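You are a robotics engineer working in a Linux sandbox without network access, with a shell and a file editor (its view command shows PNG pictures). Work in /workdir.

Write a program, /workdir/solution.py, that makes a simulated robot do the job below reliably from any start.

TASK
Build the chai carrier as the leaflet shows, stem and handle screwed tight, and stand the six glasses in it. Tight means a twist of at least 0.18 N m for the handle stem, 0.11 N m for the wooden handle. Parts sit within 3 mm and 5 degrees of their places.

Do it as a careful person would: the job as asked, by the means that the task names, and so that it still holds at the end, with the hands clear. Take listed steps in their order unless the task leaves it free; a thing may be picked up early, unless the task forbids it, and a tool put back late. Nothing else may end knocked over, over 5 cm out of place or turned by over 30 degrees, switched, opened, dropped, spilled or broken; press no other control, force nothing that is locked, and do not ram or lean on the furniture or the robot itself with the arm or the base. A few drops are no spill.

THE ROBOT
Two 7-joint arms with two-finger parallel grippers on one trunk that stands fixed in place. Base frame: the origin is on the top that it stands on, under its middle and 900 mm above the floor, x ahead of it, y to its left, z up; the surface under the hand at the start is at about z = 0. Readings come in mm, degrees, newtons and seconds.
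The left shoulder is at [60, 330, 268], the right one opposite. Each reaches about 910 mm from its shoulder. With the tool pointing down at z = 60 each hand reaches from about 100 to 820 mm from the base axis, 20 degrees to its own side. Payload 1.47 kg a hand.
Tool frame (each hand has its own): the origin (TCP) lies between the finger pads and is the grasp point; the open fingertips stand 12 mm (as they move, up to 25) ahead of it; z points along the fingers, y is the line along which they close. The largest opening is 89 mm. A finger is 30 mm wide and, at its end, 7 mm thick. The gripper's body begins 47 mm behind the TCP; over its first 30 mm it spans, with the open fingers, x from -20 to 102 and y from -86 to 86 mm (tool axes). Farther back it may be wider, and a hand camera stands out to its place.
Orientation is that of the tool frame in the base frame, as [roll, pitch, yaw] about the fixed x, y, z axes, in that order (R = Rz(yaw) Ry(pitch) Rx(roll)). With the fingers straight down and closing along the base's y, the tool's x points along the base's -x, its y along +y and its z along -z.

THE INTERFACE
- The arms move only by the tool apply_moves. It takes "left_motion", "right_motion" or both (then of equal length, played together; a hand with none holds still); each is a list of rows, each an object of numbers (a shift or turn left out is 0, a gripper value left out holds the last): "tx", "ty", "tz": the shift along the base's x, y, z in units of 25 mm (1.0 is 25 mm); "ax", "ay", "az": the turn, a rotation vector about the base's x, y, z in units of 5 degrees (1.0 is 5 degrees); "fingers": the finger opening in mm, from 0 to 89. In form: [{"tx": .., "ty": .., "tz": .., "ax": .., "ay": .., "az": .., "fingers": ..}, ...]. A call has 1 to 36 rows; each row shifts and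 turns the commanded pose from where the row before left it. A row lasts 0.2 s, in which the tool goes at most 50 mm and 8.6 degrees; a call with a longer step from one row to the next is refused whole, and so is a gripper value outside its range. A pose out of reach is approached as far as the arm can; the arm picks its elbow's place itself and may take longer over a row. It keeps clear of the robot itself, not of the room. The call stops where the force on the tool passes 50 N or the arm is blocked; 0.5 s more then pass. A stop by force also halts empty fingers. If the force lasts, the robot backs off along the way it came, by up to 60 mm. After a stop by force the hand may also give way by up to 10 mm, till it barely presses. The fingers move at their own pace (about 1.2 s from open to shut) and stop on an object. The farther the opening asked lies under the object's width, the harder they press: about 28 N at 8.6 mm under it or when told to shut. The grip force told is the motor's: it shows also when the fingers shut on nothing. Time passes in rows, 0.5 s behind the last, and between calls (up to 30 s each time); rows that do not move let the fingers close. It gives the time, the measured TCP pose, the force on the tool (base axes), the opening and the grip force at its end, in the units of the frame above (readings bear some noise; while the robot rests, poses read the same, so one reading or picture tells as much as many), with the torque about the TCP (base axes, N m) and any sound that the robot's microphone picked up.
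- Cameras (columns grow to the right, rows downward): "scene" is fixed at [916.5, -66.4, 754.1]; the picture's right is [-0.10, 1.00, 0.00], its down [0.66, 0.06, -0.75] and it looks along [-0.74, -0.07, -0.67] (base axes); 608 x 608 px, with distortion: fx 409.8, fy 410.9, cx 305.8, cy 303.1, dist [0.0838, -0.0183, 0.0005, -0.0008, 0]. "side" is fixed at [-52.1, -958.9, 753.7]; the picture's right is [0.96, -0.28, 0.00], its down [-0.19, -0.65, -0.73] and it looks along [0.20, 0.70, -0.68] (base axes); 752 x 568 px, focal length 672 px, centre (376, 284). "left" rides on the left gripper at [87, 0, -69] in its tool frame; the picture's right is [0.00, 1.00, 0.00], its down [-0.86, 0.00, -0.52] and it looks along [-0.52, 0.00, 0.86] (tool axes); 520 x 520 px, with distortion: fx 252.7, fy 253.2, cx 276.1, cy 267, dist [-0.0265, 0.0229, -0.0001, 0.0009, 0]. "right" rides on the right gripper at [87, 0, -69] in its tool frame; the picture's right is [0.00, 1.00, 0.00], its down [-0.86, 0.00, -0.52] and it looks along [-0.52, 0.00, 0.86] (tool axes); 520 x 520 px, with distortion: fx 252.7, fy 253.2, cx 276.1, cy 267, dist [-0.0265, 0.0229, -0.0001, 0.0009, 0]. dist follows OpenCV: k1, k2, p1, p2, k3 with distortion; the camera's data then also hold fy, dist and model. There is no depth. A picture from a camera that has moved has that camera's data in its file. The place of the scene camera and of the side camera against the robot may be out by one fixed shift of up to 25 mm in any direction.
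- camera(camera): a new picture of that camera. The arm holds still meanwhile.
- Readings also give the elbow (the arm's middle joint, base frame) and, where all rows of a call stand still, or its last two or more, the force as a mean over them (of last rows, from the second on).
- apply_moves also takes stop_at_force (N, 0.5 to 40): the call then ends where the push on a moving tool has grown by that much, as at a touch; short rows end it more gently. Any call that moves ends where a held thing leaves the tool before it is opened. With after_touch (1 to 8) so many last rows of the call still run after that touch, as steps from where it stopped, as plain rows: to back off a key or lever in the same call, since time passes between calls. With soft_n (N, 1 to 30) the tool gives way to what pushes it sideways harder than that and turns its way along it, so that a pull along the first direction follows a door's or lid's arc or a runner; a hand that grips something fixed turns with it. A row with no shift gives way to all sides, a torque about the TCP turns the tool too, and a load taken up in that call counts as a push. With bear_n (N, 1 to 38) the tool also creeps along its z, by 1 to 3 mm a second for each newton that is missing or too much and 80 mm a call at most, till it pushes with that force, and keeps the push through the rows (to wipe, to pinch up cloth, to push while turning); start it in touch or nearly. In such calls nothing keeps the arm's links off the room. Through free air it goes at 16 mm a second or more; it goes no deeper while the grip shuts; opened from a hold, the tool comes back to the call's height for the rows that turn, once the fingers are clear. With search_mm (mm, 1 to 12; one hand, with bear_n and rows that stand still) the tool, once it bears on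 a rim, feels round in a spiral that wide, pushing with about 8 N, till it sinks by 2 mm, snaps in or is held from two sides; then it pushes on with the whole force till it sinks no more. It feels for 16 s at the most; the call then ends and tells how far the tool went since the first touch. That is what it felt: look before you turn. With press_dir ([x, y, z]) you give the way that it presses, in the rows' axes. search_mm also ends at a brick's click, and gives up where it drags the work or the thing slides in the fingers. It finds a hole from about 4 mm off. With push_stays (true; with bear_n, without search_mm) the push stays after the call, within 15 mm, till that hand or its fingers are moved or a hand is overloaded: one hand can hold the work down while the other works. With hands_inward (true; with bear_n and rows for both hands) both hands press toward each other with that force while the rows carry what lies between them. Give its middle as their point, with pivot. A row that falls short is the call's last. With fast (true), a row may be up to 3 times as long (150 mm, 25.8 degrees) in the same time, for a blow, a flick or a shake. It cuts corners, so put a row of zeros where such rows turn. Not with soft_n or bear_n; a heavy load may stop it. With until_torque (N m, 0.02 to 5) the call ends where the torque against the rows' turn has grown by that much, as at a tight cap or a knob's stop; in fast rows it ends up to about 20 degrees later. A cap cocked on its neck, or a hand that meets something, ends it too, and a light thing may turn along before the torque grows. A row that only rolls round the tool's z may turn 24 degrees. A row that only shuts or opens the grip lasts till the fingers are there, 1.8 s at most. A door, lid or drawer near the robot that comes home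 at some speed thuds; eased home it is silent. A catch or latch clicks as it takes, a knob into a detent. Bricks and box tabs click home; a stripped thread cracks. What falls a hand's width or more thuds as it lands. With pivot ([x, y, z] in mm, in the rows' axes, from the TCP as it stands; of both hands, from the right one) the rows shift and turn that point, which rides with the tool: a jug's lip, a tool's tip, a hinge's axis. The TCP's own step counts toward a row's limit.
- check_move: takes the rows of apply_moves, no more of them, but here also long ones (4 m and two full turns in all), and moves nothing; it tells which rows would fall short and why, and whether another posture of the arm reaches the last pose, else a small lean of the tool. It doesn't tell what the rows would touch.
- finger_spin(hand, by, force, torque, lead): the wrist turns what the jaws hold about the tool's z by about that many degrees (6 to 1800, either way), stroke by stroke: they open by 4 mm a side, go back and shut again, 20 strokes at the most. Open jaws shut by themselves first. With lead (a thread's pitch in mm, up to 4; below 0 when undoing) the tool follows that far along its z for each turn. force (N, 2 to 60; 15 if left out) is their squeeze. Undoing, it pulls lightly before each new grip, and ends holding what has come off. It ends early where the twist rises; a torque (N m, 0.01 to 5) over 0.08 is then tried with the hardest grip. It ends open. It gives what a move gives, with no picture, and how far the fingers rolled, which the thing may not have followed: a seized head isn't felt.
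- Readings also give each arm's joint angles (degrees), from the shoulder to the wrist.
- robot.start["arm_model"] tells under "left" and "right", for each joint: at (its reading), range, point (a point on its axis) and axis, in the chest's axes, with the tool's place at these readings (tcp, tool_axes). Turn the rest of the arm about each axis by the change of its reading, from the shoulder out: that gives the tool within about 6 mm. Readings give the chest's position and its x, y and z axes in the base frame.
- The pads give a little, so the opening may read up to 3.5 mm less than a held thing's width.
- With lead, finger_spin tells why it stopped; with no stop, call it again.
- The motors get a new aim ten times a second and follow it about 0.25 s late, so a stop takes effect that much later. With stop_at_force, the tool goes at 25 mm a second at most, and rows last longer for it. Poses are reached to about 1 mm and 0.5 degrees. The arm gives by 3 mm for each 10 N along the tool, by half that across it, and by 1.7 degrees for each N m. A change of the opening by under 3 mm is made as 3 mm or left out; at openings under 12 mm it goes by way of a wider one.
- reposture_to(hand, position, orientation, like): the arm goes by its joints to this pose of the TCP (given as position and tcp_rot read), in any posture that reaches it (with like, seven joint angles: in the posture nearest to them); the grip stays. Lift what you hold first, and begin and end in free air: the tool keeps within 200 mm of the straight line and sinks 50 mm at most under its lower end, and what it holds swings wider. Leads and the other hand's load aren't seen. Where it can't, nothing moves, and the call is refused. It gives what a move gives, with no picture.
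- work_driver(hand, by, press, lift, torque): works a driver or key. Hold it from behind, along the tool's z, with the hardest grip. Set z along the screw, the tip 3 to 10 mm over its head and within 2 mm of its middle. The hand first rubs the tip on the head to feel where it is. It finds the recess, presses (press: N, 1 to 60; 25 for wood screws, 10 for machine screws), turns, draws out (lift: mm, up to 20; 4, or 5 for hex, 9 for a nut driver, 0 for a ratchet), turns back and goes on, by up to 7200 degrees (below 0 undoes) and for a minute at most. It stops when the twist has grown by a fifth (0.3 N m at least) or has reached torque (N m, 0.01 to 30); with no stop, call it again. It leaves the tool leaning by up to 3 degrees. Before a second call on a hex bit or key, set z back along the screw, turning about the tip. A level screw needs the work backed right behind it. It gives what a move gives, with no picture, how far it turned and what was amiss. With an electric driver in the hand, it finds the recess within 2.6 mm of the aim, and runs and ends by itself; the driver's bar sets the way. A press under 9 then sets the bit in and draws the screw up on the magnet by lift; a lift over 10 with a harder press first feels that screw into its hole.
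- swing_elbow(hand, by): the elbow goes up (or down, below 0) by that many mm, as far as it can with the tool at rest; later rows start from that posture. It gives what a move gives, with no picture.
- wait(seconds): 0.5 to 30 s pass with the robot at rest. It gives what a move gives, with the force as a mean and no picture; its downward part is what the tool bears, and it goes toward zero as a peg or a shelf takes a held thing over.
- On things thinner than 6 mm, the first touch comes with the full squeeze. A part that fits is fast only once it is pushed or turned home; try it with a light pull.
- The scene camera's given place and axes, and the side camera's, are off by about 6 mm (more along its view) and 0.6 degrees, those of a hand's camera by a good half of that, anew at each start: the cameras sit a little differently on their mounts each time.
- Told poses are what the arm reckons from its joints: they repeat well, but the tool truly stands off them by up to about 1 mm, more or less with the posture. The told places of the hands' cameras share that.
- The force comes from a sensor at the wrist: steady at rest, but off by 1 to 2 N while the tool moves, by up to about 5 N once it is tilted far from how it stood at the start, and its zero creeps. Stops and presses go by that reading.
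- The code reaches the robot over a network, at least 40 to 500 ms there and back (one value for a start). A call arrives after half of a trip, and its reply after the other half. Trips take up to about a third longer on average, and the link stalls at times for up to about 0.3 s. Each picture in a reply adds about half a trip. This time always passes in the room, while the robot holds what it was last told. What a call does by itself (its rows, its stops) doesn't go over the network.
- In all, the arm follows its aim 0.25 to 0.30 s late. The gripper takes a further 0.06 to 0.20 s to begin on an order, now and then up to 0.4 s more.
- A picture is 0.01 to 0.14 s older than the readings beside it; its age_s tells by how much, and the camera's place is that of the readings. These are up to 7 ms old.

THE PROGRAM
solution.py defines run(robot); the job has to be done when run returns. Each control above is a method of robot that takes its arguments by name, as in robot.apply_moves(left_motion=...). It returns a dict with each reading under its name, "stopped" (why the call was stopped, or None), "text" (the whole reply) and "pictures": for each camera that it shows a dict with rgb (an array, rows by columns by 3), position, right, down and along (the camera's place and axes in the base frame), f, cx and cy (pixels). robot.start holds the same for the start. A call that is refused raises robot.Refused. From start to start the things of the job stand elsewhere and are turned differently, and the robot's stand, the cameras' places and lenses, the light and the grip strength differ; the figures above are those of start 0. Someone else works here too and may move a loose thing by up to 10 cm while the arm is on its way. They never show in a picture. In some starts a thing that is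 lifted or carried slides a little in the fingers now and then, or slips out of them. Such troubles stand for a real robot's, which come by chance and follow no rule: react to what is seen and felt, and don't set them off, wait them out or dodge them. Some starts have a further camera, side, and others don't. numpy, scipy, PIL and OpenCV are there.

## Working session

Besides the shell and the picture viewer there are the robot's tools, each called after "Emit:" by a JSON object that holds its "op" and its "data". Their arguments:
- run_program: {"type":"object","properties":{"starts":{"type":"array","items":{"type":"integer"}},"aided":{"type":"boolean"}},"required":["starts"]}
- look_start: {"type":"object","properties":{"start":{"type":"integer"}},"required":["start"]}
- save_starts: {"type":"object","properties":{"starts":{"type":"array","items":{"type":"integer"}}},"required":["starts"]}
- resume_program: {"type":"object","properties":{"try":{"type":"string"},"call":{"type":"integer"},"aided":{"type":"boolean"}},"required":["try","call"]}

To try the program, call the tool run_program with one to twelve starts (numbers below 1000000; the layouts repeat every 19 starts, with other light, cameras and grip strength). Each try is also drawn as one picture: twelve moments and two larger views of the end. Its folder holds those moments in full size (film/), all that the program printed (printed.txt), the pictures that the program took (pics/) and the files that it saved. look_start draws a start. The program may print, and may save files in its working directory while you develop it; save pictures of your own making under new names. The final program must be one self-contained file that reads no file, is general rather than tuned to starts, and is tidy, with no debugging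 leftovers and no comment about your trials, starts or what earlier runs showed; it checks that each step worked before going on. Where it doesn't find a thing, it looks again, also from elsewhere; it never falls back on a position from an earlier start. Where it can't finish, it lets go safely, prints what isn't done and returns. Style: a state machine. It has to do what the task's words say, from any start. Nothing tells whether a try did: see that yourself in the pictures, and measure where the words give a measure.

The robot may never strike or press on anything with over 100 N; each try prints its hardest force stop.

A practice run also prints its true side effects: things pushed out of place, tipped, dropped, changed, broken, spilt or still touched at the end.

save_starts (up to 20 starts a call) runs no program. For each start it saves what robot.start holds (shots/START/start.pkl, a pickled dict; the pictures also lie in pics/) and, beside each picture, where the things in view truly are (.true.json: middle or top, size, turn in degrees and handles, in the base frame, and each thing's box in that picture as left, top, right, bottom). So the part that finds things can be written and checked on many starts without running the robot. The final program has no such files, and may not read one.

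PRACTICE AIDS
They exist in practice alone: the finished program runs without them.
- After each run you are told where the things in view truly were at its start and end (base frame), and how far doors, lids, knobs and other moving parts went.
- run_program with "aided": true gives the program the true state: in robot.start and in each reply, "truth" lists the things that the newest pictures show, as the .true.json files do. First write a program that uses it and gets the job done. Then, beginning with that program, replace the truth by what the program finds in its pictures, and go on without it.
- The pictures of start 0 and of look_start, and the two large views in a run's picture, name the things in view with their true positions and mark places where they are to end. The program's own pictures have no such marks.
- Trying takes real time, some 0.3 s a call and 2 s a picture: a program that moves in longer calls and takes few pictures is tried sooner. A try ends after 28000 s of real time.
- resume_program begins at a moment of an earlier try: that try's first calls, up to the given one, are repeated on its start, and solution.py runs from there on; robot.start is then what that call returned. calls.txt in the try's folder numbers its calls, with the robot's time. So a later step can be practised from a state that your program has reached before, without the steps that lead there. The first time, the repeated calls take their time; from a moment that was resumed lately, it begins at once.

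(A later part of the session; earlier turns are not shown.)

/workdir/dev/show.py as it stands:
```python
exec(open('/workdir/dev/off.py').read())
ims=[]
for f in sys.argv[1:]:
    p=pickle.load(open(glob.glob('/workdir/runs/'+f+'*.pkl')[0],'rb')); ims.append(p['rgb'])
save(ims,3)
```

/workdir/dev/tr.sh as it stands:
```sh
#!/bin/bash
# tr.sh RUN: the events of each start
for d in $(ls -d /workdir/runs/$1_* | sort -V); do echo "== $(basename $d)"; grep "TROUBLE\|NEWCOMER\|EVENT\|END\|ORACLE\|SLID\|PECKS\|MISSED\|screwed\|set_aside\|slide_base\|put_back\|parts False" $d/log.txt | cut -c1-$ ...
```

Emit:
{"op": "run_program", "data": {"starts": [95,96,97,98,99,100,101,102,103,104,105,106], "aided": true}}

```text
start 95: the program ran to its end; ended at 1030 s after 534 calls; force stops 0; side effects: none; picture: runs/026_start95/film.png
truly, at the start (base frame, mm): carrier base middle [274.0, -200.0, 39.0], turned -90.0 degrees; glass rack middle [235.0, -527.0, 23.0], turned -101.0 degrees; brass pillar middle [429.0, -380.0, 36.0], turned 90.0 degrees; brass pillar middle [429.0, -420.0, 36.0], turned 90.0 degrees; brass pillar middle [429.0, -460.0, 36.0], turned 90.0 degrees; brass pillar middle [429.0, -500.0, 36.0], turned 90.0 degrees; chai glass middle [25.0, -160.0, 43.0], turned -34.0 degrees; chai glass middle [417.0, -12.0, 43.0], turned 159.0 degrees; chai glass middle [178.0, -12.0, 43.0], turned -57.0 degrees; chai glass middle [397.0, 263.0, 43.0], turned 88.0 degrees; chai glass middle [278.0, 202.0, 43.0], turned 43.0 degrees; chai glass middle [322.0, 101.0, 43.0], turned -10.0 degrees; handle stem middle [420.0, -199.0, 13.0], turned 58.0 degrees; wooden handle middle [429.0, -552.0, 32.0], turned 0.0 degrees; leaflet middle [591.0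, -21.0, 133.0], turned -91.0 degrees; parts board middle [429.0, -470.0, 12.0], turned -90.0 degrees
truly, at the end (base frame, mm): carrier base middle [276.0, -199.0, 39.0], turned -90.0 degrees; glass rack middle [277.0, -198.0, 59.0], turned 89.0 degrees; brass pillar middle [347.0, -317.0, 36.0], turned 85.0 degrees; brass pillar middle [349.0, -81.0, 36.0], turned 117.0 degrees; brass pillar middle [205.0, -80.0, 36.0], turned 147.0 degrees; brass pillar middle [203.0, -316.0, 36.0], turned -118.0 degrees; chai glass middle [234.0, -119.0, 59.0], turned -108.0 degrees; chai glass middle [234.0, -196.0, 59.0], turned 34.0 degrees; chai glass middle [320.0, -197.0, 59.0], turned -142.0 degrees; chai glass middle [234.0, -274.0, 59.0], turned 122.0 degrees; chai glass middle [320.0, -276.0, 59.0], turned 40.0 degrees; chai glass middle [323.0, -120.0, 59.0], turned -37.0 degrees; handle stem middle [276.0, -199.0, 107.0], turned -121.0 degrees; wooden handle middle [276.0, -199.0, 156.0], turned 87.0 degrees; plate rest middle [235.0, -526.0, 10.0], turned -101.0 degrees
truly, parts that move: spray bottle trigger turns from 0 (shut) to 20 (open) degrees: -0 at the start, -0 to -0 on the way, -0 at the end
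The chai carrier is built and the six glasses stand in it.
troubles 1

start 96: the program ran to its end; ended at 566 s after 397 calls; force stops 0; side effects: none; picture: runs/026_start96/film.png
truly, at the start (base frame, mm): carrier base middle [206.0, -33.0, 39.0], turned -173.0 degrees; glass rack middle [222.0, -336.0, 23.0], turned -91.0 degrees; brass pillar middle [429.0, -180.0, 36.0], turned 90.0 degrees; brass pillar middle [429.0, -220.0, 36.0], turned 90.0 degrees; brass pillar middle [429.0, -260.0, 36.0], turned 90.0 degrees; brass pillar middle [429.0, -300.0, 36.0], turned 90.0 degrees; chai glass middle [396.0, 75.0, 43.0], turned 90.0 degrees; chai glass middle [301.0, 186.0, 43.0], turned -166.0 degrees; chai glass middle [186.0, 291.0, 43.0], turned 4.0 degrees; chai glass middle [387.0, 257.0, 43.0], turned 81.0 degrees; chai glass middle [375.0, 359.0, 43.0], turned 23.0 degrees; chai glass middle [275.0, 308.0, 43.0], turned 96.0 degrees; handle stem middle [110.0, 147.0, 13.0], turned 11.0 degrees; wooden handle middle [429.0, -352.0, 32.0], turned 0.0 degrees; leaflet middle [586.0, 226.0, 133.0], turned -85.0 degrees; parts board middle [429.0, -270.0, 12.0], turned -90.0 degrees
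truly, at the end (base frame, mm): carrier base middle [216.0, -33.0, 39.0], turned 179.0 degrees; glass rack middle [226.0, -331.0, 23.0], turned -94.0 degrees; brass pillar middle [332.0, -107.0, 36.0], turned 98.0 degrees; brass pillar middle [336.0, 36.0, 36.0], turned 84.0 degrees; brass pillar middle [100.0, 42.0, 36.0], turned 7.0 degrees; brass pillar middle [96.0, -101.0, 36.0], turned -35.0 degrees; chai glass middle [396.0, 75.0, 43.0], turned 90.0 degrees; chai glass middle [301.0, 186.0, 43.0], turned -166.0 degrees; chai glass middle [186.0, 291.0, 43.0], turned 4.0 degrees; chai glass middle [387.0, 257.0, 43.0], turned 81.0 degrees; chai glass middle [375.0, 359.0, 43.0], turned 23.0 degrees; chai glass middle [275.0, 308.0, 43.0], turned 96.0 degrees; handle stem middle [410.0, -77.0, 45.0], turned -113.0 degrees; wooden handle middle [429.0, -352.0, 32.0], turned 0.0 degrees; plate rest middle [223.0, -335.0, 10.0], turned -92.0 degrees; parts board middle [429.0, -270.0, 12.0], turned -90.0 degrees
Not done: rack (1), stem (1), glass (6), handle (1), tightening the stem, tightening the handle
Last troubles: the rack met something on its way down; the rack does not go in; the rack met something on its way down
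troubles 5

start 97: the program ran to its end; ended at 818 s after 457 calls; force stops 0; side effects: none; picture: runs/026_start97/film.png
truly, at the start (base frame, mm): carrier base middle [224.0, -250.0, 39.0], turned -90.0 degrees; glass rack middle [133.0, -550.0, 23.0], turned -99.0 degrees; brass pillar middle [379.0, -430.0, 36.0], turned 90.0 degrees; brass pillar middle [379.0, -470.0, 36.0], turned 90.0 degrees; brass pillar middle [379.0, -510.0, 36.0], turned 90.0 degrees; brass pillar middle [379.0, -550.0, 36.0], turned 90.0 degrees; chai glass middle [362.0, -279.0, 43.0], turned 113.0 degrees; chai glass middle [288.0, -67.0, 43.0], turned -70.0 degrees; chai glass middle [48.0, -233.0, 43.0], turned 19.0 degrees; chai glass middle [359.0, 25.0, 43.0], turned 133.0 degrees; chai glass middle [366.0, 123.0, 43.0], turned -93.0 degrees; chai glass middle [215.0, 155.0, 43.0], turned 175.0 degrees; handle stem middle [149.0, 40.0, 13.0], turned -113.0 degrees; wooden handle middle [379.0, -602.0, 32.0], turned 0.0 degrees; leaflet middle [540.0, -106.0, 133.0], turned -82.0 degrees; watering can middle [600.0, -470.0, 105.0], turned 160.0 degrees
truly, at the end (base frame, mm): carrier base middle [304.0, -237.0, 39.0], turned -90.0 degrees; glass rack middle [303.0, -237.0, 59.0], turned 90.0 degrees; brass pillar middle [375.0, -355.0, 36.0], turned 82.0 degrees; brass pillar middle [376.0, -119.0, 36.0], turned -34.0 degrees; brass pillar middle [232.0, -118.0, 36.0], turned 21.0 degrees; brass pillar middle [231.0, -354.0, 36.0], turned -145.0 degrees; chai glass middle [348.0, -158.0, 59.0], turned -151.0 degrees; chai glass middle [347.0, -236.0, 59.0], turned 2.0 degrees; chai glass middle [258.0, -159.0, 59.0], turned -13.0 degrees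; chai glass middle [258.0, -236.0, 59.0], turned 21.0 degrees; chai glass middle [346.0, -314.0, 59.0], turned -161.0 degrees; chai glass middle [258.0, -314.0, 59.0], turned -24.0 degrees; handle stem middle [304.0, -237.0, 107.0], turned -101.0 degrees; wooden handle middle [304.0, -237.0, 156.0], turned 61.0 degrees; plate rest middle [133.0, -550.0, 10.0], turned -99.0 degrees
The chai carrier is built and the six glasses stand in it.
troubles 0

start 98: the program ran to its end; ended at 904 s after 460 calls; force stops 0; side effects: none; picture: runs/026_start98/film.png
truly, at the start (base frame, mm): carrier base middle [274.0, 0.0, 39.0], turned -90.0 degrees; glass rack middle [257.0, -344.0, 23.0], turned -103.0 degrees; brass pillar middle [429.0, -180.0, 36.0], turned 90.0 degrees; brass pillar middle [429.0, -220.0, 36.0], turned 90.0 degrees; brass pillar middle [429.0, -260.0, 36.0], turned 90.0 degrees; brass pillar middle [429.0, -300.0, 36.0], turned 90.0 degrees; chai glass middle [109.0, 136.0, 43.0], turned 46.0 degrees; chai glass middle [359.0, 395.0, 43.0], turned 49.0 degrees; chai glass middle [93.0, 28.0, 43.0], turned 76.0 degrees; chai glass middle [375.0, 275.0, 43.0], turned 59.0 degrees; chai glass middle [413.0, 126.0, 43.0], turned -18.0 degrees; chai glass middle [231.0, 224.0, 43.0], turned 129.0 degrees; handle stem middle [115.0, -67.0, 13.0], turned -134.0 degrees; wooden handle middle [429.0, -352.0, 32.0], turned 0.0 degrees; leaflet middle [596.0, 152.0, 133.0], turned -85.0 degrees; parts board middle [429.0, -270.0, 12.0], turned -90.0 degrees
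truly, at the end (base frame, mm): carrier base middle [273.0, 0.0, 39.0], turned -90.0 degrees; glass rack middle [274.0, 1.0, 59.0], turned -90.0 degrees; brass pillar middle [346.0, -117.0, 36.0], turned 154.0 degrees; brass pillar middle [202.0, -117.0, 36.0], turned 137.0 degrees; brass pillar middle [201.0, 118.0, 36.0], turned 147.0 degrees; brass pillar middle [345.0, 119.0, 36.0], turned 140.0 degrees; chai glass middle [187.0, 169.0, 25.0], turned 114.0 degrees; chai glass middle [232.0, -78.0, 59.0], turned 154.0 degrees; chai glass middle [318.0, 1.0, 59.0], turned 55.0 degrees; chai glass middle [319.0, -76.0, 59.0], turned 21.0 degrees; chai glass middle [230.0, 1.0, 59.0], turned -37.0 degrees; chai glass middle [317.0, 77.0, 59.0], turned 141.0 degrees; handle stem middle [273.0, 0.0, 107.0], turned -54.0 degrees; wooden handle middle [429.0, -352.0, 32.0], turned 0.0 degrees; parts board middle [428.0, -270.0, 12.0], turned -90.0 degrees; watering can middle [650.0, -220.0, 105.0], turned 160.0 degrees
Not done: glass (1), handle (1), tightening the handle
Last troubles: no grip moves the glass; no grip moves the glass; no grip moves the glass
troubles 5

start 99: the program ran to its end; ended at 972 s after 503 calls; force stops 0; side effects: none; picture: runs/026_start99/film.png
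truly, at the start (base frame, mm): carrier base middle [200.0, -84.0, 39.0], turned 89.0 degrees; glass rack middle [246.0, -407.0, 23.0], turned -92.0 degrees; brass pillar middle [429.0, -280.0, 36.0], turned 90.0 degrees; brass pillar middle [429.0, -320.0, 36.0], turned 90.0 degrees; brass pillar middle [429.0, -360.0, 36.0], turned 90.0 degrees; brass pillar middle [429.0, -400.0, 36.0], turned 90.0 degrees; chai glass middle [150.0, 235.0, 43.0], turned -39.0 degrees; chai glass middle [194.0, 102.0, 43.0], turned 174.0 degrees; chai glass middle [289.0, 99.0, 43.0], turned -74.0 degrees; chai glass middle [408.0, -1.0, 43.0], turned 105.0 degrees; chai glass middle [422.0, 258.0, 43.0], turned 98.0 degrees; chai glass middle [248.0, 209.0, 43.0], turned 36.0 degrees; handle stem middle [393.0, -100.0, 13.0], turned 68.0 degrees; wooden handle middle [429.0, -452.0, 32.0], turned 0.0 degrees; parts board middle [429.0, -370.0, 12.0], turned -90.0 degrees; leaflet middle [604.0, 50.0, 133.0], turned -89.0 degrees
truly, at the end (base frame, mm): carrier base middle [203.0, -85.0, 39.0], turned 89.0 degrees; glass rack middle [203.0, -85.0, 59.0], turned 89.0 degrees; brass pillar middle [278.0, 31.0, 36.0], turned 120.0 degrees; brass pillar middle [134.0, 34.0, 36.0], turned 32.0 degrees; brass pillar middle [272.0, -204.0, 36.0], turned 138.0 degrees; brass pillar middle [128.0, -201.0, 36.0], turned -70.0 degrees; chai glass middle [162.0, -5.0, 59.0], turned 48.0 degrees; chai glass middle [248.0, -7.0, 59.0], turned -176.0 degrees; chai glass middle [249.0, -85.0, 59.0], turned -145.0 degrees; chai glass middle [159.0, -84.0, 59.0], turned 138.0 degrees; chai glass middle [156.0, -162.0, 59.0], turned 38.0 degrees; chai glass middle [245.0, -165.0, 59.0],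 turned -23.0 degrees; handle stem middle [203.0, -85.0, 107.0], turned -176.0 degrees; wooden handle middle [203.0, -85.0, 156.0], turned 92.0 degrees
The chai carrier is built and the six glasses stand in it.
troubles 1

start 100: the program ran to its end; ended at 769 s after 447 calls; force stops 0; side effects: none; picture: runs/026_start100/film.png
truly, at the start (base frame, mm): carrier base middle [221.0, -56.0, 39.0], turned -7.0 degrees; glass rack middle [244.0, -347.0, 23.0], turned -69.0 degrees; brass pillar middle [429.0, -180.0, 36.0], turned 90.0 degrees; brass pillar middle [429.0, -220.0, 36.0], turned 90.0 degrees; brass pillar middle [429.0, -260.0, 36.0], turned 90.0 degrees; brass pillar middle [429.0, -300.0, 36.0], turned 90.0 degrees; chai glass middle [190.0, 123.0, 43.0], turned -155.0 degrees; chai glass middle [234.0, 437.0, 43.0], turned 175.0 degrees; chai glass middle [83.0, 170.0, 43.0], turned 114.0 degrees; chai glass middle [356.0, 220.0, 43.0], turned -152.0 degrees; chai glass middle [395.0, 304.0, 43.0], turned 179.0 degrees; chai glass middle [288.0, 317.0, 43.0], turned 150.0 degrees; handle stem middle [242.0, 226.0, 13.0], turned -167.0 degrees; wooden handle middle [429.0, -352.0, 32.0], turned 0.0 degrees; leaflet middle [593.0, 149.0, 133.0], turned -97.0 degrees; parts board middle [429.0, -270.0, 12.0], turned -90.0 degrees
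truly, at the end (base frame, mm): carrier base middle [219.0, -54.0, 39.0], turned -7.0 degrees; glass rack middle [219.0, -54.0, 59.0], turned -7.0 degrees; brass pillar middle [328.0, -139.0, 36.0], turned 91.0 degrees; brass pillar middle [345.0, 4.0, 36.0], turned 96.0 degrees; brass pillar middle [110.0, 31.0, 36.0], turned -13.0 degrees; brass pillar middle [94.0, -112.0, 36.0], turned -136.0 degrees; chai glass middle [224.0, -9.0, 59.0], turned -120.0 degrees; chai glass middle [137.0, -90.0, 59.0], turned -10.0 degrees; chai glass middle [214.0, -97.0, 59.0], turned 113.0 degrees; chai glass middle [292.0, -107.0, 59.0], turned -114.0 degrees; chai glass middle [148.0, -2.0, 59.0], turned 113.0 degrees; chai glass middle [303.0, -20.0, 59.0], turned 174.0 degrees; handle stem middle [219.0, -54.0, 107.0], turned -82.0 degrees; wooden handle middle [219.0, -54.0, 156.0], turned 173.0 degrees
truly, parts that move: spray bottle trigger turns from 0 (shut) to 20 (open) degrees: -0 at the start, -0 to -0 on the way, -0 at the end
The chai carrier is built and the six glasses stand in it.
troubles 0

start 101: the program ran to its end; ended at 870 s after 443 calls; force stops 0; side effects: none; picture: runs/026_start101/film.png
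truly, at the start (base frame, mm): carrier base middle [264.0, -110.0, 39.0], turned -92.0 degrees; glass rack middle [239.0, -436.0, 23.0], turned -107.0 degrees; brass pillar middle [427.0, -281.0, 36.0], turned 89.0 degrees; brass pillar middle [426.0, -321.0, 36.0], turned 89.0 degrees; brass pillar middle [426.0, -361.0, 36.0], turned 89.0 degrees; brass pillar middle [425.0, -401.0, 36.0], turned 89.0 degrees; chai glass middle [131.0, 163.0, 43.0], turned -2.0 degrees; chai glass middle [308.0, 261.0, 43.0], turned 82.0 degrees; chai glass middle [416.0, 57.0, 43.0], turned -105.0 degrees; chai glass middle [334.0, 124.0, 43.0], turned 3.0 degrees; chai glass middle [121.0, 59.0, 43.0], turned -168.0 degrees; chai glass middle [416.0, 244.0, 43.0], turned 175.0 degrees; handle stem middle [423.0, 322.0, 13.0], turned 24.0 degrees; wooden handle middle [424.0, -453.0, 32.0], turned -1.0 degrees; leaflet middle [607.0, 44.0, 133.0], turned -89.0 degrees; parts board middle [425.0, -371.0, 12.0], turned -91.0 degrees
truly, at the end (base frame, mm): carrier base middle [265.0, -112.0, 39.0], turned -92.0 degrees; glass rack middle [265.0, -111.0, 59.0], turned 87.0 degrees; brass pillar middle [332.0, -232.0, 36.0], turned 53.0 degrees; brass pillar middle [342.0, 3.0, 36.0], turned 37.0 degrees; brass pillar middle [198.0, 9.0, 36.0], turned 160.0 degrees; brass pillar middle [188.0, -226.0, 36.0], turned -111.0 degrees; chai glass middle [306.0, -192.0, 59.0], turned -7.0 degrees; chai glass middle [225.0, -31.0, 59.0], turned 174.0 degrees; chai glass middle [220.0, -109.0, 59.0], turned -105.0 degrees; chai glass middle [313.0, -35.0, 59.0], turned -14.0 degrees; chai glass middle [308.0, -116.0, 59.0], turned 141.0 degrees; chai glass middle [218.0, -186.0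, 59.0], turned 142.0 degrees; handle stem middle [265.0, -112.0, 107.0], turned -139.0 degrees; wooden handle middle [265.0, -112.0, 156.0], turned 88.0 degrees; plate rest middle [239.0, -436.0, 10.0], turned -107.0 degrees
truly, parts that move: spray bottle trigger turns from 0 (shut) to 20 (open) degrees: -0 at the start, -0 to -0 on the way, -0 at the end
The chai carrier is built and the six glasses stand in it.
troubles 0

start 102: the program ran to its end; ended at 923 s after 473 calls; force stops 0; side effects: none; picture: runs/026_start102/film.png
truly, at the start (base frame, mm): carrier base middle [304.0, -204.0, 39.0], turned -90.0 degrees; glass rack middle [253.0, -496.0, 23.0], turned -89.0 degrees; brass pillar middle [429.0, -380.0, 36.0], turned 90.0 degrees; brass pillar middle [429.0, -420.0, 36.0], turned 90.0 degrees; brass pillar middle [429.0, -460.0, 36.0], turned 90.0 degrees; brass pillar middle [429.0, -500.0, 36.0], turned 90.0 degrees; chai glass middle [376.0, 26.0, 43.0], turned 98.0 degrees; chai glass middle [116.0, -120.0, 43.0], turned -78.0 degrees; chai glass middle [126.0, -10.0, 43.0], turned 55.0 degrees; chai glass middle [249.0, 269.0, 43.0], turned 177.0 degrees; chai glass middle [332.0, 161.0, 43.0], turned -165.0 degrees; chai glass middle [257.0, 49.0, 43.0], turned 62.0 degrees; handle stem middle [21.0, -158.0, 13.0], turned 122.0 degrees; wooden handle middle [429.0, -552.0, 32.0], turned 0.0 degrees; leaflet middle [579.0, -73.0, 133.0], turned -82.0 degrees; watering can middle [650.0, -420.0, 105.0], turned 160.0 degrees
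truly, at the end (base frame, mm): carrier base middle [305.0, -206.0, 39.0], turned -90.0 degrees; glass rack middle [305.0, -207.0, 59.0], turned 90.0 degrees; brass pillar middle [376.0, -325.0, 36.0], turned 15.0 degrees; brass pillar middle [378.0, -89.0, 36.0], turned 105.0 degrees; brass pillar middle [234.0, -88.0, 36.0], turned 179.0 degrees; brass pillar middle [232.0, -324.0, 36.0], turned -123.0 degrees; chai glass middle [261.0, -207.0, 59.0], turned 132.0 degrees; chai glass middle [351.0, -207.0, 59.0], turned -141.0 degrees; chai glass middle [349.0, -285.0, 59.0], turned -4.0 degrees; chai glass middle [261.0, -286.0, 59.0], turned -88.0 degrees; chai glass middle [262.0, -129.0, 59.0], turned -56.0 degrees; chai glass middle [350.0, -131.0, 59.0], turned -17.0 degrees; handle stem middle [305.0, -206.0, 107.0], turned -6.0 degrees; wooden handle middle [305.0, -206.0, 156.0], turned 89.0 degrees; plate rest middle [254.0, -496.0, 10.0], turned -88.0 degrees
truly, parts that move: spray bottle trigger turns from 0 (shut) to 20 (open) degrees: -0 at the start, -0 to -0 on the way, -0 at the end
The chai carrier is built and the six glasses stand in it.
troubles 1

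start 103: the program ran to its end; ended at 793 s after 471 calls; force stops 0; side effects: none; picture: runs/026_start103/film.png
truly, at the start (base frame, mm): carrier base middle [262.0, -197.0, 39.0], turned -91.0 degrees; glass rack middle [225.0, -536.0, 23.0], turned -110.0 degrees; brass pillar middle [429.0, -380.0, 36.0], turned 90.0 degrees; brass pillar middle [429.0, -420.0, 36.0], turned 90.0 degrees; brass pillar middle [429.0, -460.0, 36.0], turned 90.0 degrees; brass pillar middle [429.0, -500.0, 36.0], turned 90.0 degrees; chai glass middle [175.0, 13.0, 43.0], turned -138.0 degrees; chai glass middle [304.0, 78.0, 43.0], turned -4.0 degrees; chai glass middle [422.0, -223.0, 43.0], turned -162.0 degrees; chai glass middle [349.0, -11.0, 43.0], turned 175.0 degrees; chai glass middle [414.0, 116.0, 43.0], turned 106.0 degrees; chai glass middle [366.0, 257.0, 43.0], turned 54.0 degrees; handle stem middle [206.0, 193.0, 13.0], turned -179.0 degrees; wooden handle middle [429.0, -552.0, 32.0], turned 0.0 degrees; leaflet middle [594.0, -58.0, 133.0], turned -92.0 degrees; spray bottle trigger middle [767.0, -94.0, 225.0], turned to -0.0 degrees (shut 0.0, open 20.0)
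truly, at the end (base frame, mm): carrier base middle [282.0, -196.0, 39.0], turned -91.0 degrees; glass rack middle [281.0, -196.0, 59.0], turned 89.0 degrees; brass pillar middle [352.0, -315.0, 36.0], turned 175.0 degrees; brass pillar middle [355.0, -80.0, 36.0], turned 147.0 degrees; brass pillar middle [211.0, -78.0, 36.0], turned -108.0 degrees; brass pillar middle [208.0, -314.0, 36.0], turned -139.0 degrees; chai glass middle [326.0, -119.0, 59.0], turned -164.0 degrees; chai glass middle [238.0, -117.0, 59.0], turned 63.0 degrees; chai glass middle [324.0, -198.0, 59.0], turned 65.0 degrees; chai glass middle [238.0, -196.0, 59.0], turned 95.0 degrees; chai glass middle [324.0, -276.0, 59.0], turned 57.0 degrees; chai glass middle [236.0, -274.0, 59.0], turned -143.0 degrees; handle stem middle [282.0, -196.0, 107.0], turned -67.0 degrees; wooden handle middle [282.0, -196.0, 156.0], turned 74.0 degrees; plate rest middle [225.0, -536.0, 10.0], turned -110.0 degrees
truly, parts that move: spray bottle trigger turns from 0 (shut) to 20 (open) degrees: -0 at the start, -0 to -0 on the way, -0 at the end
The chai carrier is built and the six glasses stand in it.
troubles 1

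start 104: the program ran to its end; ended at 992 s after 489 calls; force stops 0; side effects: none; picture: runs/026_start104/film.png
truly, at the start (base frame, mm): carrier base middle [258.0, -251.0, 39.0], turned 179.0 degrees; glass rack middle [221.0, -543.0, 23.0], turned -100.0 degrees; brass pillar middle [429.0, -380.0, 36.0], turned 90.0 degrees; brass pillar middle [429.0, -420.0, 36.0], turned 90.0 degrees; brass pillar middle [429.0, -460.0, 36.0], turned 90.0 degrees; brass pillar middle [429.0, -500.0, 36.0], turned 90.0 degrees; chai glass middle [132.0, 160.0, 43.0], turned 144.0 degrees; chai glass middle [306.0, -88.0, 43.0], turned -178.0 degrees; chai glass middle [389.0, 22.0, 43.0], turned 69.0 degrees; chai glass middle [254.0, 70.0, 43.0], turned 167.0 degrees; chai glass middle [406.0, 234.0, 43.0], turned 172.0 degrees; chai glass middle [108.0, -1.0, 43.0], turned 133.0 degrees; handle stem middle [213.0, -114.0, 13.0], turned -14.0 degrees; wooden handle middle [429.0, -552.0, 32.0], turned 0.0 degrees; leaflet middle [578.0, -67.0, 133.0], turned -94.0 degrees; parts board middle [429.0, -470.0, 12.0], turned -90.0 degrees
truly, at the end (base frame, mm): carrier base middle [294.0, -251.0, 39.0], turned -161.0 degrees; glass rack middle [294.0, -251.0, 59.0], turned 19.0 degrees; brass pillar middle [428.0, -281.0, 36.0], turned 108.0 degrees; brass pillar middle [382.0, -144.0, 36.0], turned -178.0 degrees; brass pillar middle [205.0, -358.0, 36.0], turned 135.0 degrees; brass pillar middle [159.0, -221.0, 36.0], turned -134.0 degrees; chai glass middle [206.0, -234.0, 59.0], turned -69.0 degrees; chai glass middle [281.0, -209.0, 59.0], turned 153.0 degrees; chai glass middle [309.0, -293.0, 59.0], turned 64.0 degrees; chai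 glass middle [354.0, -184.0, 59.0], turned -177.0 degrees; chai glass middle [233.0, -317.0, 59.0], turned 19.0 degrees; chai glass middle [382.0, -266.0, 59.0], turned 114.0 degrees; handle stem middle [294.0, -251.0, 107.0], turned -19.0 degrees; wooden handle middle [294.0, -251.0, 156.0], turned -160.0 degrees; plate rest middle [221.0, -543.0, 10.0], turned -100.0 degrees
truly, parts that move: spray bottle trigger turns from 0 (shut) to 20 (open) degrees: -0 at the start, -0 to -0 on the way, -0 at the end
The chai carrier is built and the six glasses stand in it.
troubles 1

start 105: the program ran to its end; ended at 773 s after 431 calls; force stops 0; side effects: none; picture: runs/026_start105/film.png
truly, at the start (base frame, mm): carrier base middle [245.0, -251.0, 39.0], turned -89.0 degrees; glass rack middle [153.0, -533.0, 23.0], turned -87.0 degrees; brass pillar middle [379.0, -430.0, 36.0], turned 90.0 degrees; brass pillar middle [379.0, -470.0, 36.0], turned 90.0 degrees; brass pillar middle [379.0, -510.0, 36.0], turned 90.0 degrees; brass pillar middle [379.0, -550.0, 36.0], turned 90.0 degrees; chai glass middle [232.0, 11.0, 43.0], turned -42.0 degrees; chai glass middle [317.0, 198.0, 43.0], turned 148.0 degrees; chai glass middle [335.0, -55.0, 43.0], turned 69.0 degrees; chai glass middle [327.0, 75.0, 43.0], turned 12.0 degrees; chai glass middle [16.0, -144.0, 43.0], turned 111.0 degrees; chai glass middle [108.0, 115.0, 43.0], turned -52.0 degrees; handle stem middle [174.0, 214.0, 13.0], turned -34.0 degrees; wooden handle middle [379.0, -602.0, 32.0], turned 0.0 degrees; leaflet middle [544.0, -36.0, 133.0], turned -87.0 degrees; spray bottle middle [730.0, -110.0, 135.0], turned 70.0 degrees
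truly, at the end (base frame, mm): carrier base middle [305.0, -240.0, 39.0], turned -99.0 degrees; glass rack middle [306.0, -240.0, 59.0], turned 82.0 degrees; brass pillar middle [359.0, -367.0, 36.0], turned 105.0 degrees; brass pillar middle [251.0, -113.0, 36.0], turned 164.0 degrees; brass pillar middle [394.0, -134.0, 36.0], turned -56.0 degrees; brass pillar middle [217.0, -347.0, 36.0], turned -154.0 degrees; chai glass middle [263.0, -234.0, 59.0], turned -96.0 degrees; chai glass middle [251.0, -310.0, 59.0], turned -62.0 degrees; chai glass middle [350.0, -246.0, 59.0], turned 139.0 degrees; chai glass middle [339.0, -324.0, 59.0], turned -91.0 degrees; chai glass middle [274.0, -156.0, 59.0], turned 14.0 degrees; chai glass middle [359.0, -171.0, 59.0], turned -51.0 degrees; handle stem middle [305.0, -240.0, 107.0], turned 170.0 degrees; wooden handle middle [305.0, -240.0, 156.0], turned 83.0 degrees; plate rest middle [153.0, -533.0, 10.0], turned -87.0 degrees
The chai carrier is built and the six glasses stand in it.
troubles 0

start 106: the program ran to its end; ended at 929 s after 506 calls; force stops 0; side effects: none; picture: runs/026_start106/film.png
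truly, at the start (base frame, mm): carrier base middle [262.0, -207.0, 39.0], turned -89.0 degrees; glass rack middle [236.0, -521.0, 23.0], turned -90.0 degrees; brass pillar middle [429.0, -380.0, 36.0], turned 90.0 degrees; brass pillar middle [429.0, -420.0, 36.0], turned 90.0 degrees; brass pillar middle [429.0, -460.0, 36.0], turned 90.0 degrees; brass pillar middle [429.0, -500.0, 36.0], turned 90.0 degrees; chai glass middle [100.0, 39.0, 43.0], turned 76.0 degrees; chai glass middle [404.0, -88.0, 43.0], turned -4.0 degrees; chai glass middle [279.0, 63.0, 43.0], turned 40.0 degrees; chai glass middle [414.0, 196.0, 43.0], turned -113.0 degrees; chai glass middle [381.0, 89.0, 43.0], turned 178.0 degrees; chai glass middle [248.0, 211.0, 43.0], turned 69.0 degrees; handle stem middle [122.0, 129.0, 13.0], turned -174.0 degrees; wooden handle middle [429.0, -552.0, 32.0], turned 0.0 degrees; leaflet middle [602.0, -66.0, 133.0], turned -88.0 degrees; spray bottle trigger middle [767.0, -94.0, 225.0], turned to -0.0 degrees (shut 0.0, open 20.0)
truly, at the end (base frame, mm): carrier base middle [286.0, -193.0, 39.0], turned -89.0 degrees; glass rack middle [287.0, -193.0, 59.0], turned 91.0 degrees; brass pillar middle [361.0, -310.0, 36.0], turned 111.0 degrees; brass pillar middle [213.0, -77.0, 36.0], turned 169.0 degrees; brass pillar middle [356.0, -74.0, 36.0], turned -143.0 degrees; brass pillar middle [217.0, -313.0, 36.0], turned -117.0 degrees; chai glass middle [332.0, -272.0, 59.0], turned 9.0 degrees; chai glass middle [331.0, -192.0, 59.0], turned -16.0 degrees; chai glass middle [243.0, -195.0, 59.0], turned 53.0 degrees; chai glass middle [242.0, -115.0, 59.0], turned -165.0 degrees; chai glass middle [330.0, -117.0, 59.0], turned 56.0 degrees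; chai glass middle [244.0, -272.0, 59.0], turned 132.0 degrees; handle stem middle [286.0, -193.0, 107.0], turned -58.0 degrees; wooden handle middle [286.0, -193.0, 156.0], turned 92.0 degrees; plate rest middle [237.0, -521.0, 10.0], turned -90.0 degrees
truly, parts that move: spray bottle trigger turns from 0 (shut) to 20 (open) degrees: -0 at the start, -0 to -0 on the way, -0 at the end
The chai carrier is built and the six glasses stand in it.
troubles 1
```

```bash
cd /workdir; dev/tr.sh 026 150 | grep -v "set_aside stem\|screwed stem"; grep -h "screwed stem" runs/026*/log.txt | cut -c8-
```

```text
== 026_start95
 316.1   PECKS [-1.7  1.7]
 350.5   lowered 12.8 SLID [ 0.2 -0. ] F [ 0.1 -0.5  0.3]
 679.7   EVENT apply_moves stopped in row 5 (right hand): the held thing left the tool; the commanded pose is now the measured one ['heard: thud'] [39
 679.7 TROUBLE in stand_glass : stopped in row 5 (right hand): the held thing left the tool; the commanded pose is now the measured one
 729.9 set_aside glass[438. 189.  24.]
 775.8 set_aside glass[260.  75.  24.]
 891.7   PECKS [-1.1 -0.4]
 981.1   screwed handle turned 1434 yaw -8 -> -2 T [-0.05, 0.05, 0.19] z 171.0
1030.2 END troubles 1 real 1477 cpu 37
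   refusals: 0
== 026_start96
  62.6 slide_base [217.6 -33.    0. ]
 287.3   lowered 7.1 SLID [ 0.6 -0.4] F [ 0.3 -0.2  0.5]
 298.6   PECKS [ 0.6 -1.1]
 309.6   PECKS None
 311.3   inspect [-69.7  -0.   46.7] w 42.8 true-est(tool) [-3.7 -2.2 -8.6] tilt 10 est tilt 0.3 MISSED
 316.4   lowered -3.6 SLID [ 0.2 -0.2] F [ 0.6 -0.3 -1.1]
 325.0   PECKS [-0.6 -1. ]
 328.3   PECKS None
 330.0   inspect [-70.9  -0.   43.3] w 43.2 true-est(tool) [-2.  -2.  -6.2] tilt 9 est tilt 0.2 MISSED
 335.1   lowered -2.9 SLID [-0.3  0.6] F [ 0.6  0.  -0.8]
 344.4   PECKS None
 346.1 TROUBLE in insert : the rack does not go in
 346.1 put_back right
 354.2 TROUBLE in lower : the rack met something on its way down
 354.2 put_back right
 360.6 TROUBLE in lower : the rack met something on its way down
 360.6 put_back right
 368.2   lowered 11.3 SLID [-0.7 -0.2] F [ 0.3  0.3 -1.5]
 471.9   PECKS None
 478.6   lowered -4.0 SLID [0.7 0.3] F [ 0.8 -0.5  0.8]
 511.5   PECKS None
 550.7   PECKS None
 552.4 TROUBLE in insert : the rack does not go in
 552.4 put_back right
 559.1 TROUBLE in lower : the rack met something on its way down
 566.1 END troubles 5 real 865 cpu 25
   refusals: 15
== 026_start97
  71.5 set_aside glass[ 363. -278.   42.] 
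 109.2 slide_base [ 306.9 -237.3    0. ]
 217.6   PECKS [-0.8 -0.8]
 688.4   PECKS [ 0.9 -0.7]
 774.1   screwed handle turned 1464 yaw -8 -> -32 T [0.02, 0.07, 0.16] z 174.1
 817.9 END troubles 0 real 1256 cpu 28
   refusals: 0
== 026_start98
 433.8   PECKS [-0.7 -1. ]
 604.1   EVENT apply_moves stopped in row 5 (left hand): the held thing left the tool; the commanded pose is now the measured one [] [110.6 136.8 234.
 604.1 TROUBLE in stand_glass : stopped in row 5 (left hand): the held thing left the tool; the commanded pose is now the measured one
 726.6 TROUBLE in grasp : the fingers have no proper grip on the glass
 808.3 set_aside glass[188. 170.  24.]
 808.3 TROUBLE in set_aside : no grip moves the glass
 851.0 set_aside glass[188. 170.  24.]
 851.0 TROUBLE in set_aside : no grip moves the glass
 898.8 set_aside glass[188. 170.  24.]
 898.8 TROUBLE in set_aside : no grip moves the glass
 903.9 END troubles 5 real 1159 cpu 43
   refusals: 0
== 026_start99
 189.8   PECKS [0.9 0.8]
 276.8   PECKS [ 0.3 -1.2]
 356.5   PECKS [-0.6  2.3]
 523.6 TROUBLE in grasp : stopped in row 6 (right hand): the force on the tool changed by as much as was asked; the commanded pose now lies on the row
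 787.4   lowered 3.0 SLID [0.2 0.4] F [-0.8  0.4  0.3]
 828.7   PECKS [0.2 1.2]
 920.3   screwed handle turned 1433 yaw -8 -> -1 T [-0.03, -0.06, 0.16] z 172.6
 971.6 END troubles 1 real 1418 cpu 35
   refusals: 0
== 026_start100
 330.6   PECKS [-0.6 -1. ]
 574.8 set_aside handle[ 429. -352.   32.]
 723.7   screwed handle turned 1436 yaw -8 -> -4 T [-0.01, -0.06, 0.17] z 171.8
 768.6 END troubles 0 real 1208 cpu 35
   refusals: 0
== 026_start101
 398.9   PECKS [-0.8 -0.9]
 499.7   lowered 14.7 SLID [-0.3  0.3] F [0.6 0.  0.6]
 733.0   PECKS [-0.9  0.8]
 819.8   screwed handle turned 1436 yaw -8 -> -4 T [-0.11, 0.13, 0.16] z 169.7
 870.3 END troubles 0 real 1281 cpu 29
   refusals: 1
== 026_start102
 402.1   PECKS [-1.1  0.5]
 666.9 TROUBLE in grasp : the fingers have no proper grip on the glass
 787.9   PECKS [0.2 1.2]
 875.6   screwed handle turned 1438 yaw -8 -> -6 T [0.11, -0.09, 0.19] z 171.6
 923.3 END troubles 1 real 1360 cpu 32
   refusals: 0
== 026_start103
  62.2 slide_base [ 285.1 -197.2   -0. ]
 200.2   PECKS [-1.  -0.6]
 563.6 TROUBLE in grasp : the fingers have no proper grip on the glass
 752.0   screwed handle turned 1450 yaw -8 -> -18 T [0.02, 0.09, 0.18] z 171.5
 793.4 END troubles 1 real 1184 cpu 34
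   refusals: 1
== 026_start104
  73.8 slide_base [ 293.2 -250.2    0. ]
 129.7   EVENT apply_moves stopped in row 5 (left hand): the held thing left the tool; the commanded pose is now the measured one [] [ 236.2 -120.   1
 129.7 TROUBLE in set_aside : stopped in row 5 (left hand): the held thing left the tool; the commanded pose is now the measured one
 380.4   PECKS [-1.2  0.2]
 941.4   screwed handle turned 1430 yaw 172 -> -177 T [-0.1, 0.1, 0.18] z 171.8
 991.4 END troubles 1 real 1410 cpu 38
   refusals: 0
== 026_start105
  67.6 slide_base [ 304.8 -238.8    0. ]
 346.5   PECKS [-1.1 -0.6]
 729.9   screwed handle turned 1434 yaw -8 -> -2 T [0.19, -0.02, 0.17] z 172.3
 773.3 END troubles 0 real 1200 cpu 25
   refusals: 1
== 026_start106
  70.7 slide_base [ 287.3 -195.2    0. ]
 403.1   PECKS [-1.1 -0.5]
 622.6 TROUBLE in grasp : stopped in row 7 (right hand): the force on the tool changed by as much as was asked; the commanded pose now lies on the row
 800.0   PECKS [-1.9  1.5]
 884.9   screwed handle turned 1435 yaw -8 -> -3 T [0.01, 0.01, 0.16] z 171.0
 929.3 END troubles 1 real 1340 cpu 34
   refusals: 1
  screwed stem turned 1455 yaw 67 -> 52 T [-0.04, 0.01, 0.27] z 132.7
  screwed stem turned 1456 yaw 142 -> 126 T [-0.09, 0.09, 0.3] z 132.4
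  screwed stem turned 1452 yaw -173 -> 175 T [0.06, 0.0, 0.27] z 132.3
  screwed stem turned 1451 yaw 127 -> 116 T [0.01, 0.09, 0.27] z 132.7
  screwed stem turned 1452 yaw 97 -> 85 T [-0.05, -0.02, 0.3] z 131.5
  screwed stem turned 1453 yaw 127 -> 114 T [0.1, -0.02, 0.3] z 132.1
  screwed stem turned 1450 yaw 112 -> 102 T [-0.01, 0.03, 0.28] z 131.6
  screwed stem turned 1447 yaw 112 -> 105 T [-0.04, 0.01, 0.29] z 132.6
  screwed stem turned 1449 yaw 112 -> 103 T [0.03, -0.04, 0.28] z 132.8
  screwed stem turned 1456 yaw 142 -> 126 T [-0.01, 0.02, 0.29] z 131.7
  screwed stem turned 1456 yaw 157 -> 141 T [-0.06, 0.02, 0.25] z 132.5
```

```bash
cd /workdir; export OMP_NUM_THREADS=1 OPENBLAS_NUM_THREADS=1; awk '$1>250 && $1<312' runs/026_start96/log.txt | cut -c1-210; awk '$1>268 && $1<312' runs/026_start96/moves.txt | cut -c1-175 | sed 's/apply_moves right//'; ls runs/026_start96/*inspect* runs/026_start96/*fetch*; python dev/show.py $(ls runs/026_start96/*inspect* | sed 's/runs.//; s/_inspect.pkl//' | head -6)
```

```text
 251.6   lowered -0.1  [0.2 0.5] F [0.1 0.  0.3]
 255.3   inserted off [0. 0.] F [ 0.7 -0.2 -0.4] T [0.0, 0.02, 0.01]
 260.3   picture 26 confirm
 260.3   follow base[216. -33.  39.] moved [-0.1 -0.1] true-est [ 1.8 -0.9 -0. ] yaw 179.0 est -1.3 tilt 0 score 0.57 seen 0.62
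 260.3   shows pillar[  97. -102.   36.] True score 0.32 [-0.7  1.7  0. ] true-est [ 0.5 -0.6 -0. ] yaw -35.0 est -106.3 tilt 0
 260.3 fit_part
 263.7   picture 27 fetch
 263.7   follow base[216. -33.  39.] moved [ 1.3 -0.5] true-est [ 0.5 -0.4 -0. ] yaw 179.0 est -1.4 tilt 0 score 0.70 seen 0.93
 263.7 grasp rack[ 221. -336.   23.] plan(102,right,g72)
 269.8   picture 28 grasp
 269.8   follow rack[ 221. -336.   23.] moved [1.1 1.9] true-est [-0. -2.  0.] yaw -91.0 est 88.8 tilt 0 score 0.60 seen 0.98
 275.7   grasped w 44.0 hold [-72.1   0.   40. ] F [0.4 0.  0. ] q [-39.1 -21.5  -3.1 175.2  21.2  41.6  31.3]
 282.2   picture 29 inspect
 282.2   inspect [-72.1   0.   40. ] w 42.8 true-est(tool) [-1.5 -2.3 -0.9] tilt 14 est tilt 0.2 
 287.3   lowered 7.1 SLID [ 0.6 -0.4] F [ 0.3 -0.2  0.5]
 298.6   PECKS [ 0.6 -1.1]
 309.6   PECKS None
 311.3   picture 30 inspect
 311.3   inspect [-69.7  -0.   46.7] w 42.8 true-est(tool) [-3.7 -2.2 -8.6] tilt 10 est tilt 0.3 MISSED
 268.1 reposture_to right 0 {} [ 330.4 -285.5  192.5] w 59.6 F [ 0.3  0.1 -0.2] T [-0.01, 0.07, 0.03] q [ -1.4 -25.2  -0.6 146.3  14.2  73.9  38.8]  
 269.8 reposture_to right 0 {} [ 218.3 -417.6  170.3] w 59.6 F [ 0.2  0.1 -0.4] T [0.01, 0.04, 0.02] q [-45.  -48.   -2.2 164.2  13.1  78.4  41.2]  
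 271.8  5 {} [ 220.5 -415.4   74.8] w 59.6 F [ 0.2  0.2 -0.4] T [-0.01, 0.04, 0.02] q [-42.1 -33.3  -2.  173.6  16.8  54.9  35.8]  
 274.2  9 {'stop_at_force': 7} [ 219.9 -415.4   32.9] w 59.6 F [ 0.2  0.1 -0.2] T [0.0, 0.03, 0.01] q [-39.1 -21.6  -3.2 175.4  21.2  41.7  31.3]  
 275.7  1 {} [ 220.7 -416.2   32.8] w 44.0 F [0.4 0.  0. ] T [-0.04, 0.01, -0.02] q [-39.1 -21.5  -3.1 175.2  21.2  41.6  31.3]  
 277.1  4 {} [ 220.  -415.8   52. ] w 44.0 F [-0.8 -0.3 -8. ] T [-0.63, -0.51, 0.1] q [-40.6 -29.1  -2.5 175.9  18.7  47.   33.6]  
 278.6  4 {} [ 219.6 -415.7  169.8] w 44.0 F [ 0.3  0.2 -1.5] T [-0.1, 0.04, 0.01] q [-43.8 -48.1  -2.3 164.3  12.8  78.3  41.8]  
 280.5 reposture_to right 0 {} [ 330.3 -284.5  191.9] w 44.0 F [ 0.3 -0.2 -1.3] T [-0.02, 0.01, 0.02] q [ -1.  -25.5  -0.5 146.6  14.   73.5  39.4]  
 282.2 reposture_to right 0 {} [298.5 -35.3 169.4] w 42.8 F [ 0.6 -0.3 -1.3] T [0.04, 0.0, -0.01] q [ 40.8  -2.2   2.2 128.6  15.1  68.9  36.9]  
 283.8  3 {} [298.  -44.5 138.6] w 42.8 F [ 0.5 -0.4 -1. ] T [0.05, 0.0, 0.0] q [ 40.2  -0.7   2.2 132.4  15.4  63.8  35.1]  
 286.1  8 {'stop_at_force': 3} [298.7 -44.9  98.2] w 42.8 F [ 0.5 -0.2 -1.1] T [0.02, 0.0, 0.0] q [ 40.2   3.8   2.6 134.6  16.3  57.2  33.3]  
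 287.3  7 {'stop_at_force': 3} [299.2 -45.   98. ] w 42.8 F [ 0.3 -0.2  0.5] T [-0.07, -0.06, -0.01] q [ 40.2   3.9   2.6 134.6  16.2  57.1  33.5] stopped in 
 288.2  1 {} [298.6 -44.  100.4] w 42.8 F [ 0.5 -0.3 -1.3] T [0.05, 0.01, -0.01] q [ 40.1   3.6   2.7 134.5  16.3  57.5  33.5]  
 291.0  11 {} [299.6 -35.1  97.8] w 42.8 F [-0.4 -0.8  6.5] T [-0.56, -0.27, -0.08] q [ 40.9   5.1   3.3 133.1  15.4  57.1  35.6]  
 291.9  1 {} [298.7 -35.7  99.3] w 42.8 F [ 0.3 -0.3 -1.3] T [0.03, -0.01, -0.01] q [ 40.5   4.7   3.2 133.4  16.5  57.3  34.2]  
 293.5  5 {} [298.6 -35.   97.3] w 42.8 F [-0.5 -0.5  6.4] T [-0.55, -0.26, -0.08] q [ 40.8   5.    3.4 133.3  15.5  56.9  35.6]  
 294.4  1 {} [297.6 -36.2  99.8] w 42.8 F [ 0.4 -0.2 -1.2] T [0.03, -0.01, -0.01] q [ 40.5   4.5   3.3 133.6  16.6  57.3  34.3]  
 296.1  5 {} [298.9 -36.7  97.2] w 42.8 F [-0.2 -0.3  5.7] T [-0.45, -0.24, -0.06] q [ 40.6   4.9   3.3 133.5  15.6  56.9  35.3]  
 296.9  1 {} [298.4 -36.7  99.8] w 42.8 F [ 0.3 -0.2 -1.2] T [0.03, -0.02, 0.0] q [ 40.3   4.5   3.3 133.5  16.5  57.3  34.1]  
 298.6  5 {} [299.1 -36.7  94.3] w 42.8 F [ 0.7 -0.3 -1.1] T [0.03, 0.01, 0.0] q [ 40.3   5.3   3.3 133.6  16.6  56.5  33.9]  
 301.0  9 {} [300.4 -36.7  85.2] w 42.8 F [ 0.1 -2.1  6.6] T [-0.54, -0.08, 0.18] q [ 40.5   6.8   3.4 133.4  15.6  55.5  34.5]  
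 301.9  1 {} [298.9 -36.9  86.9] w 42.8 F [ 0.7 -0.7 -1.3] T [0.02, -0.02, 0.05] q [ 40.2   6.2   3.4 134.   16.6  55.3  33.6]  
 303.6  5 {} [300.2 -36.3  84.7] w 42.8 F [-0.1 -3.5  6.7] T [-0.58, -0.18, 0.06] q [ 40.6   7.    3.6 133.2  15.4  55.6  34.6]  
 304.4  1 {} [299.3 -36.2  87.3] w 42.8 F [ 0.6 -1.  -1.5] T [0.02, -0.02, 0.06] q [ 40.2   6.4   3.6 133.6  16.5  55.6  33.4]  
 306.1  5 {} [299.8 -36.9  84.7] w 42.8 F [ 0.2 -2.8  5.7] T [-0.49, -0.1, 0.2] q [ 40.4   7.    3.5 133.3  15.6  55.8  35.1]  
 306.9  1 {} [299.5 -37.4  87.3] w 42.8 F [ 0.7 -0.5 -1.3] T [0.01, 0.02, 0.05] q [ 40.    6.4   3.5 133.7  16.7  55.8  34.1]  
 308.8  6 {} [300.  -35.7  84.4] w 42.8 F [ 0.3 -3.8  6.7] T [-0.61, -0.06, 0.12] q [ 40.5   7.3   3.7 132.9  15.1  55.8  34.9]  
 309.6  1 {} [299.3 -35.5  86.7] w 42.8 F [ 1.5 -2.  -2.1] T [0.0, -0.05, 0.14] q [ 40.2   6.7   3.8 133.3  16.   55.7  33.6]  
 311.3  5 {} [299.  -35.2 127.5] w 42.8 F [ 0.5 -0.2 -1.2] T [0.03, 0.0, -0.01] q [ 39.8   2.    3.8 131.3  15.4  62.4  35.4]  
runs/026_start96/p027_fetch.pkl
runs/026_start96/p029_inspect.pkl
runs/026_start96/p030_inspect.pkl
runs/026_start96/p031_inspect.pkl
runs/026_start96/p038_fetch.pkl
runs/026_start96/p040_inspect.pkl
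runs/026_start96/p041_inspect.pkl
runs/026_start96/p042_inspect.pkl
```

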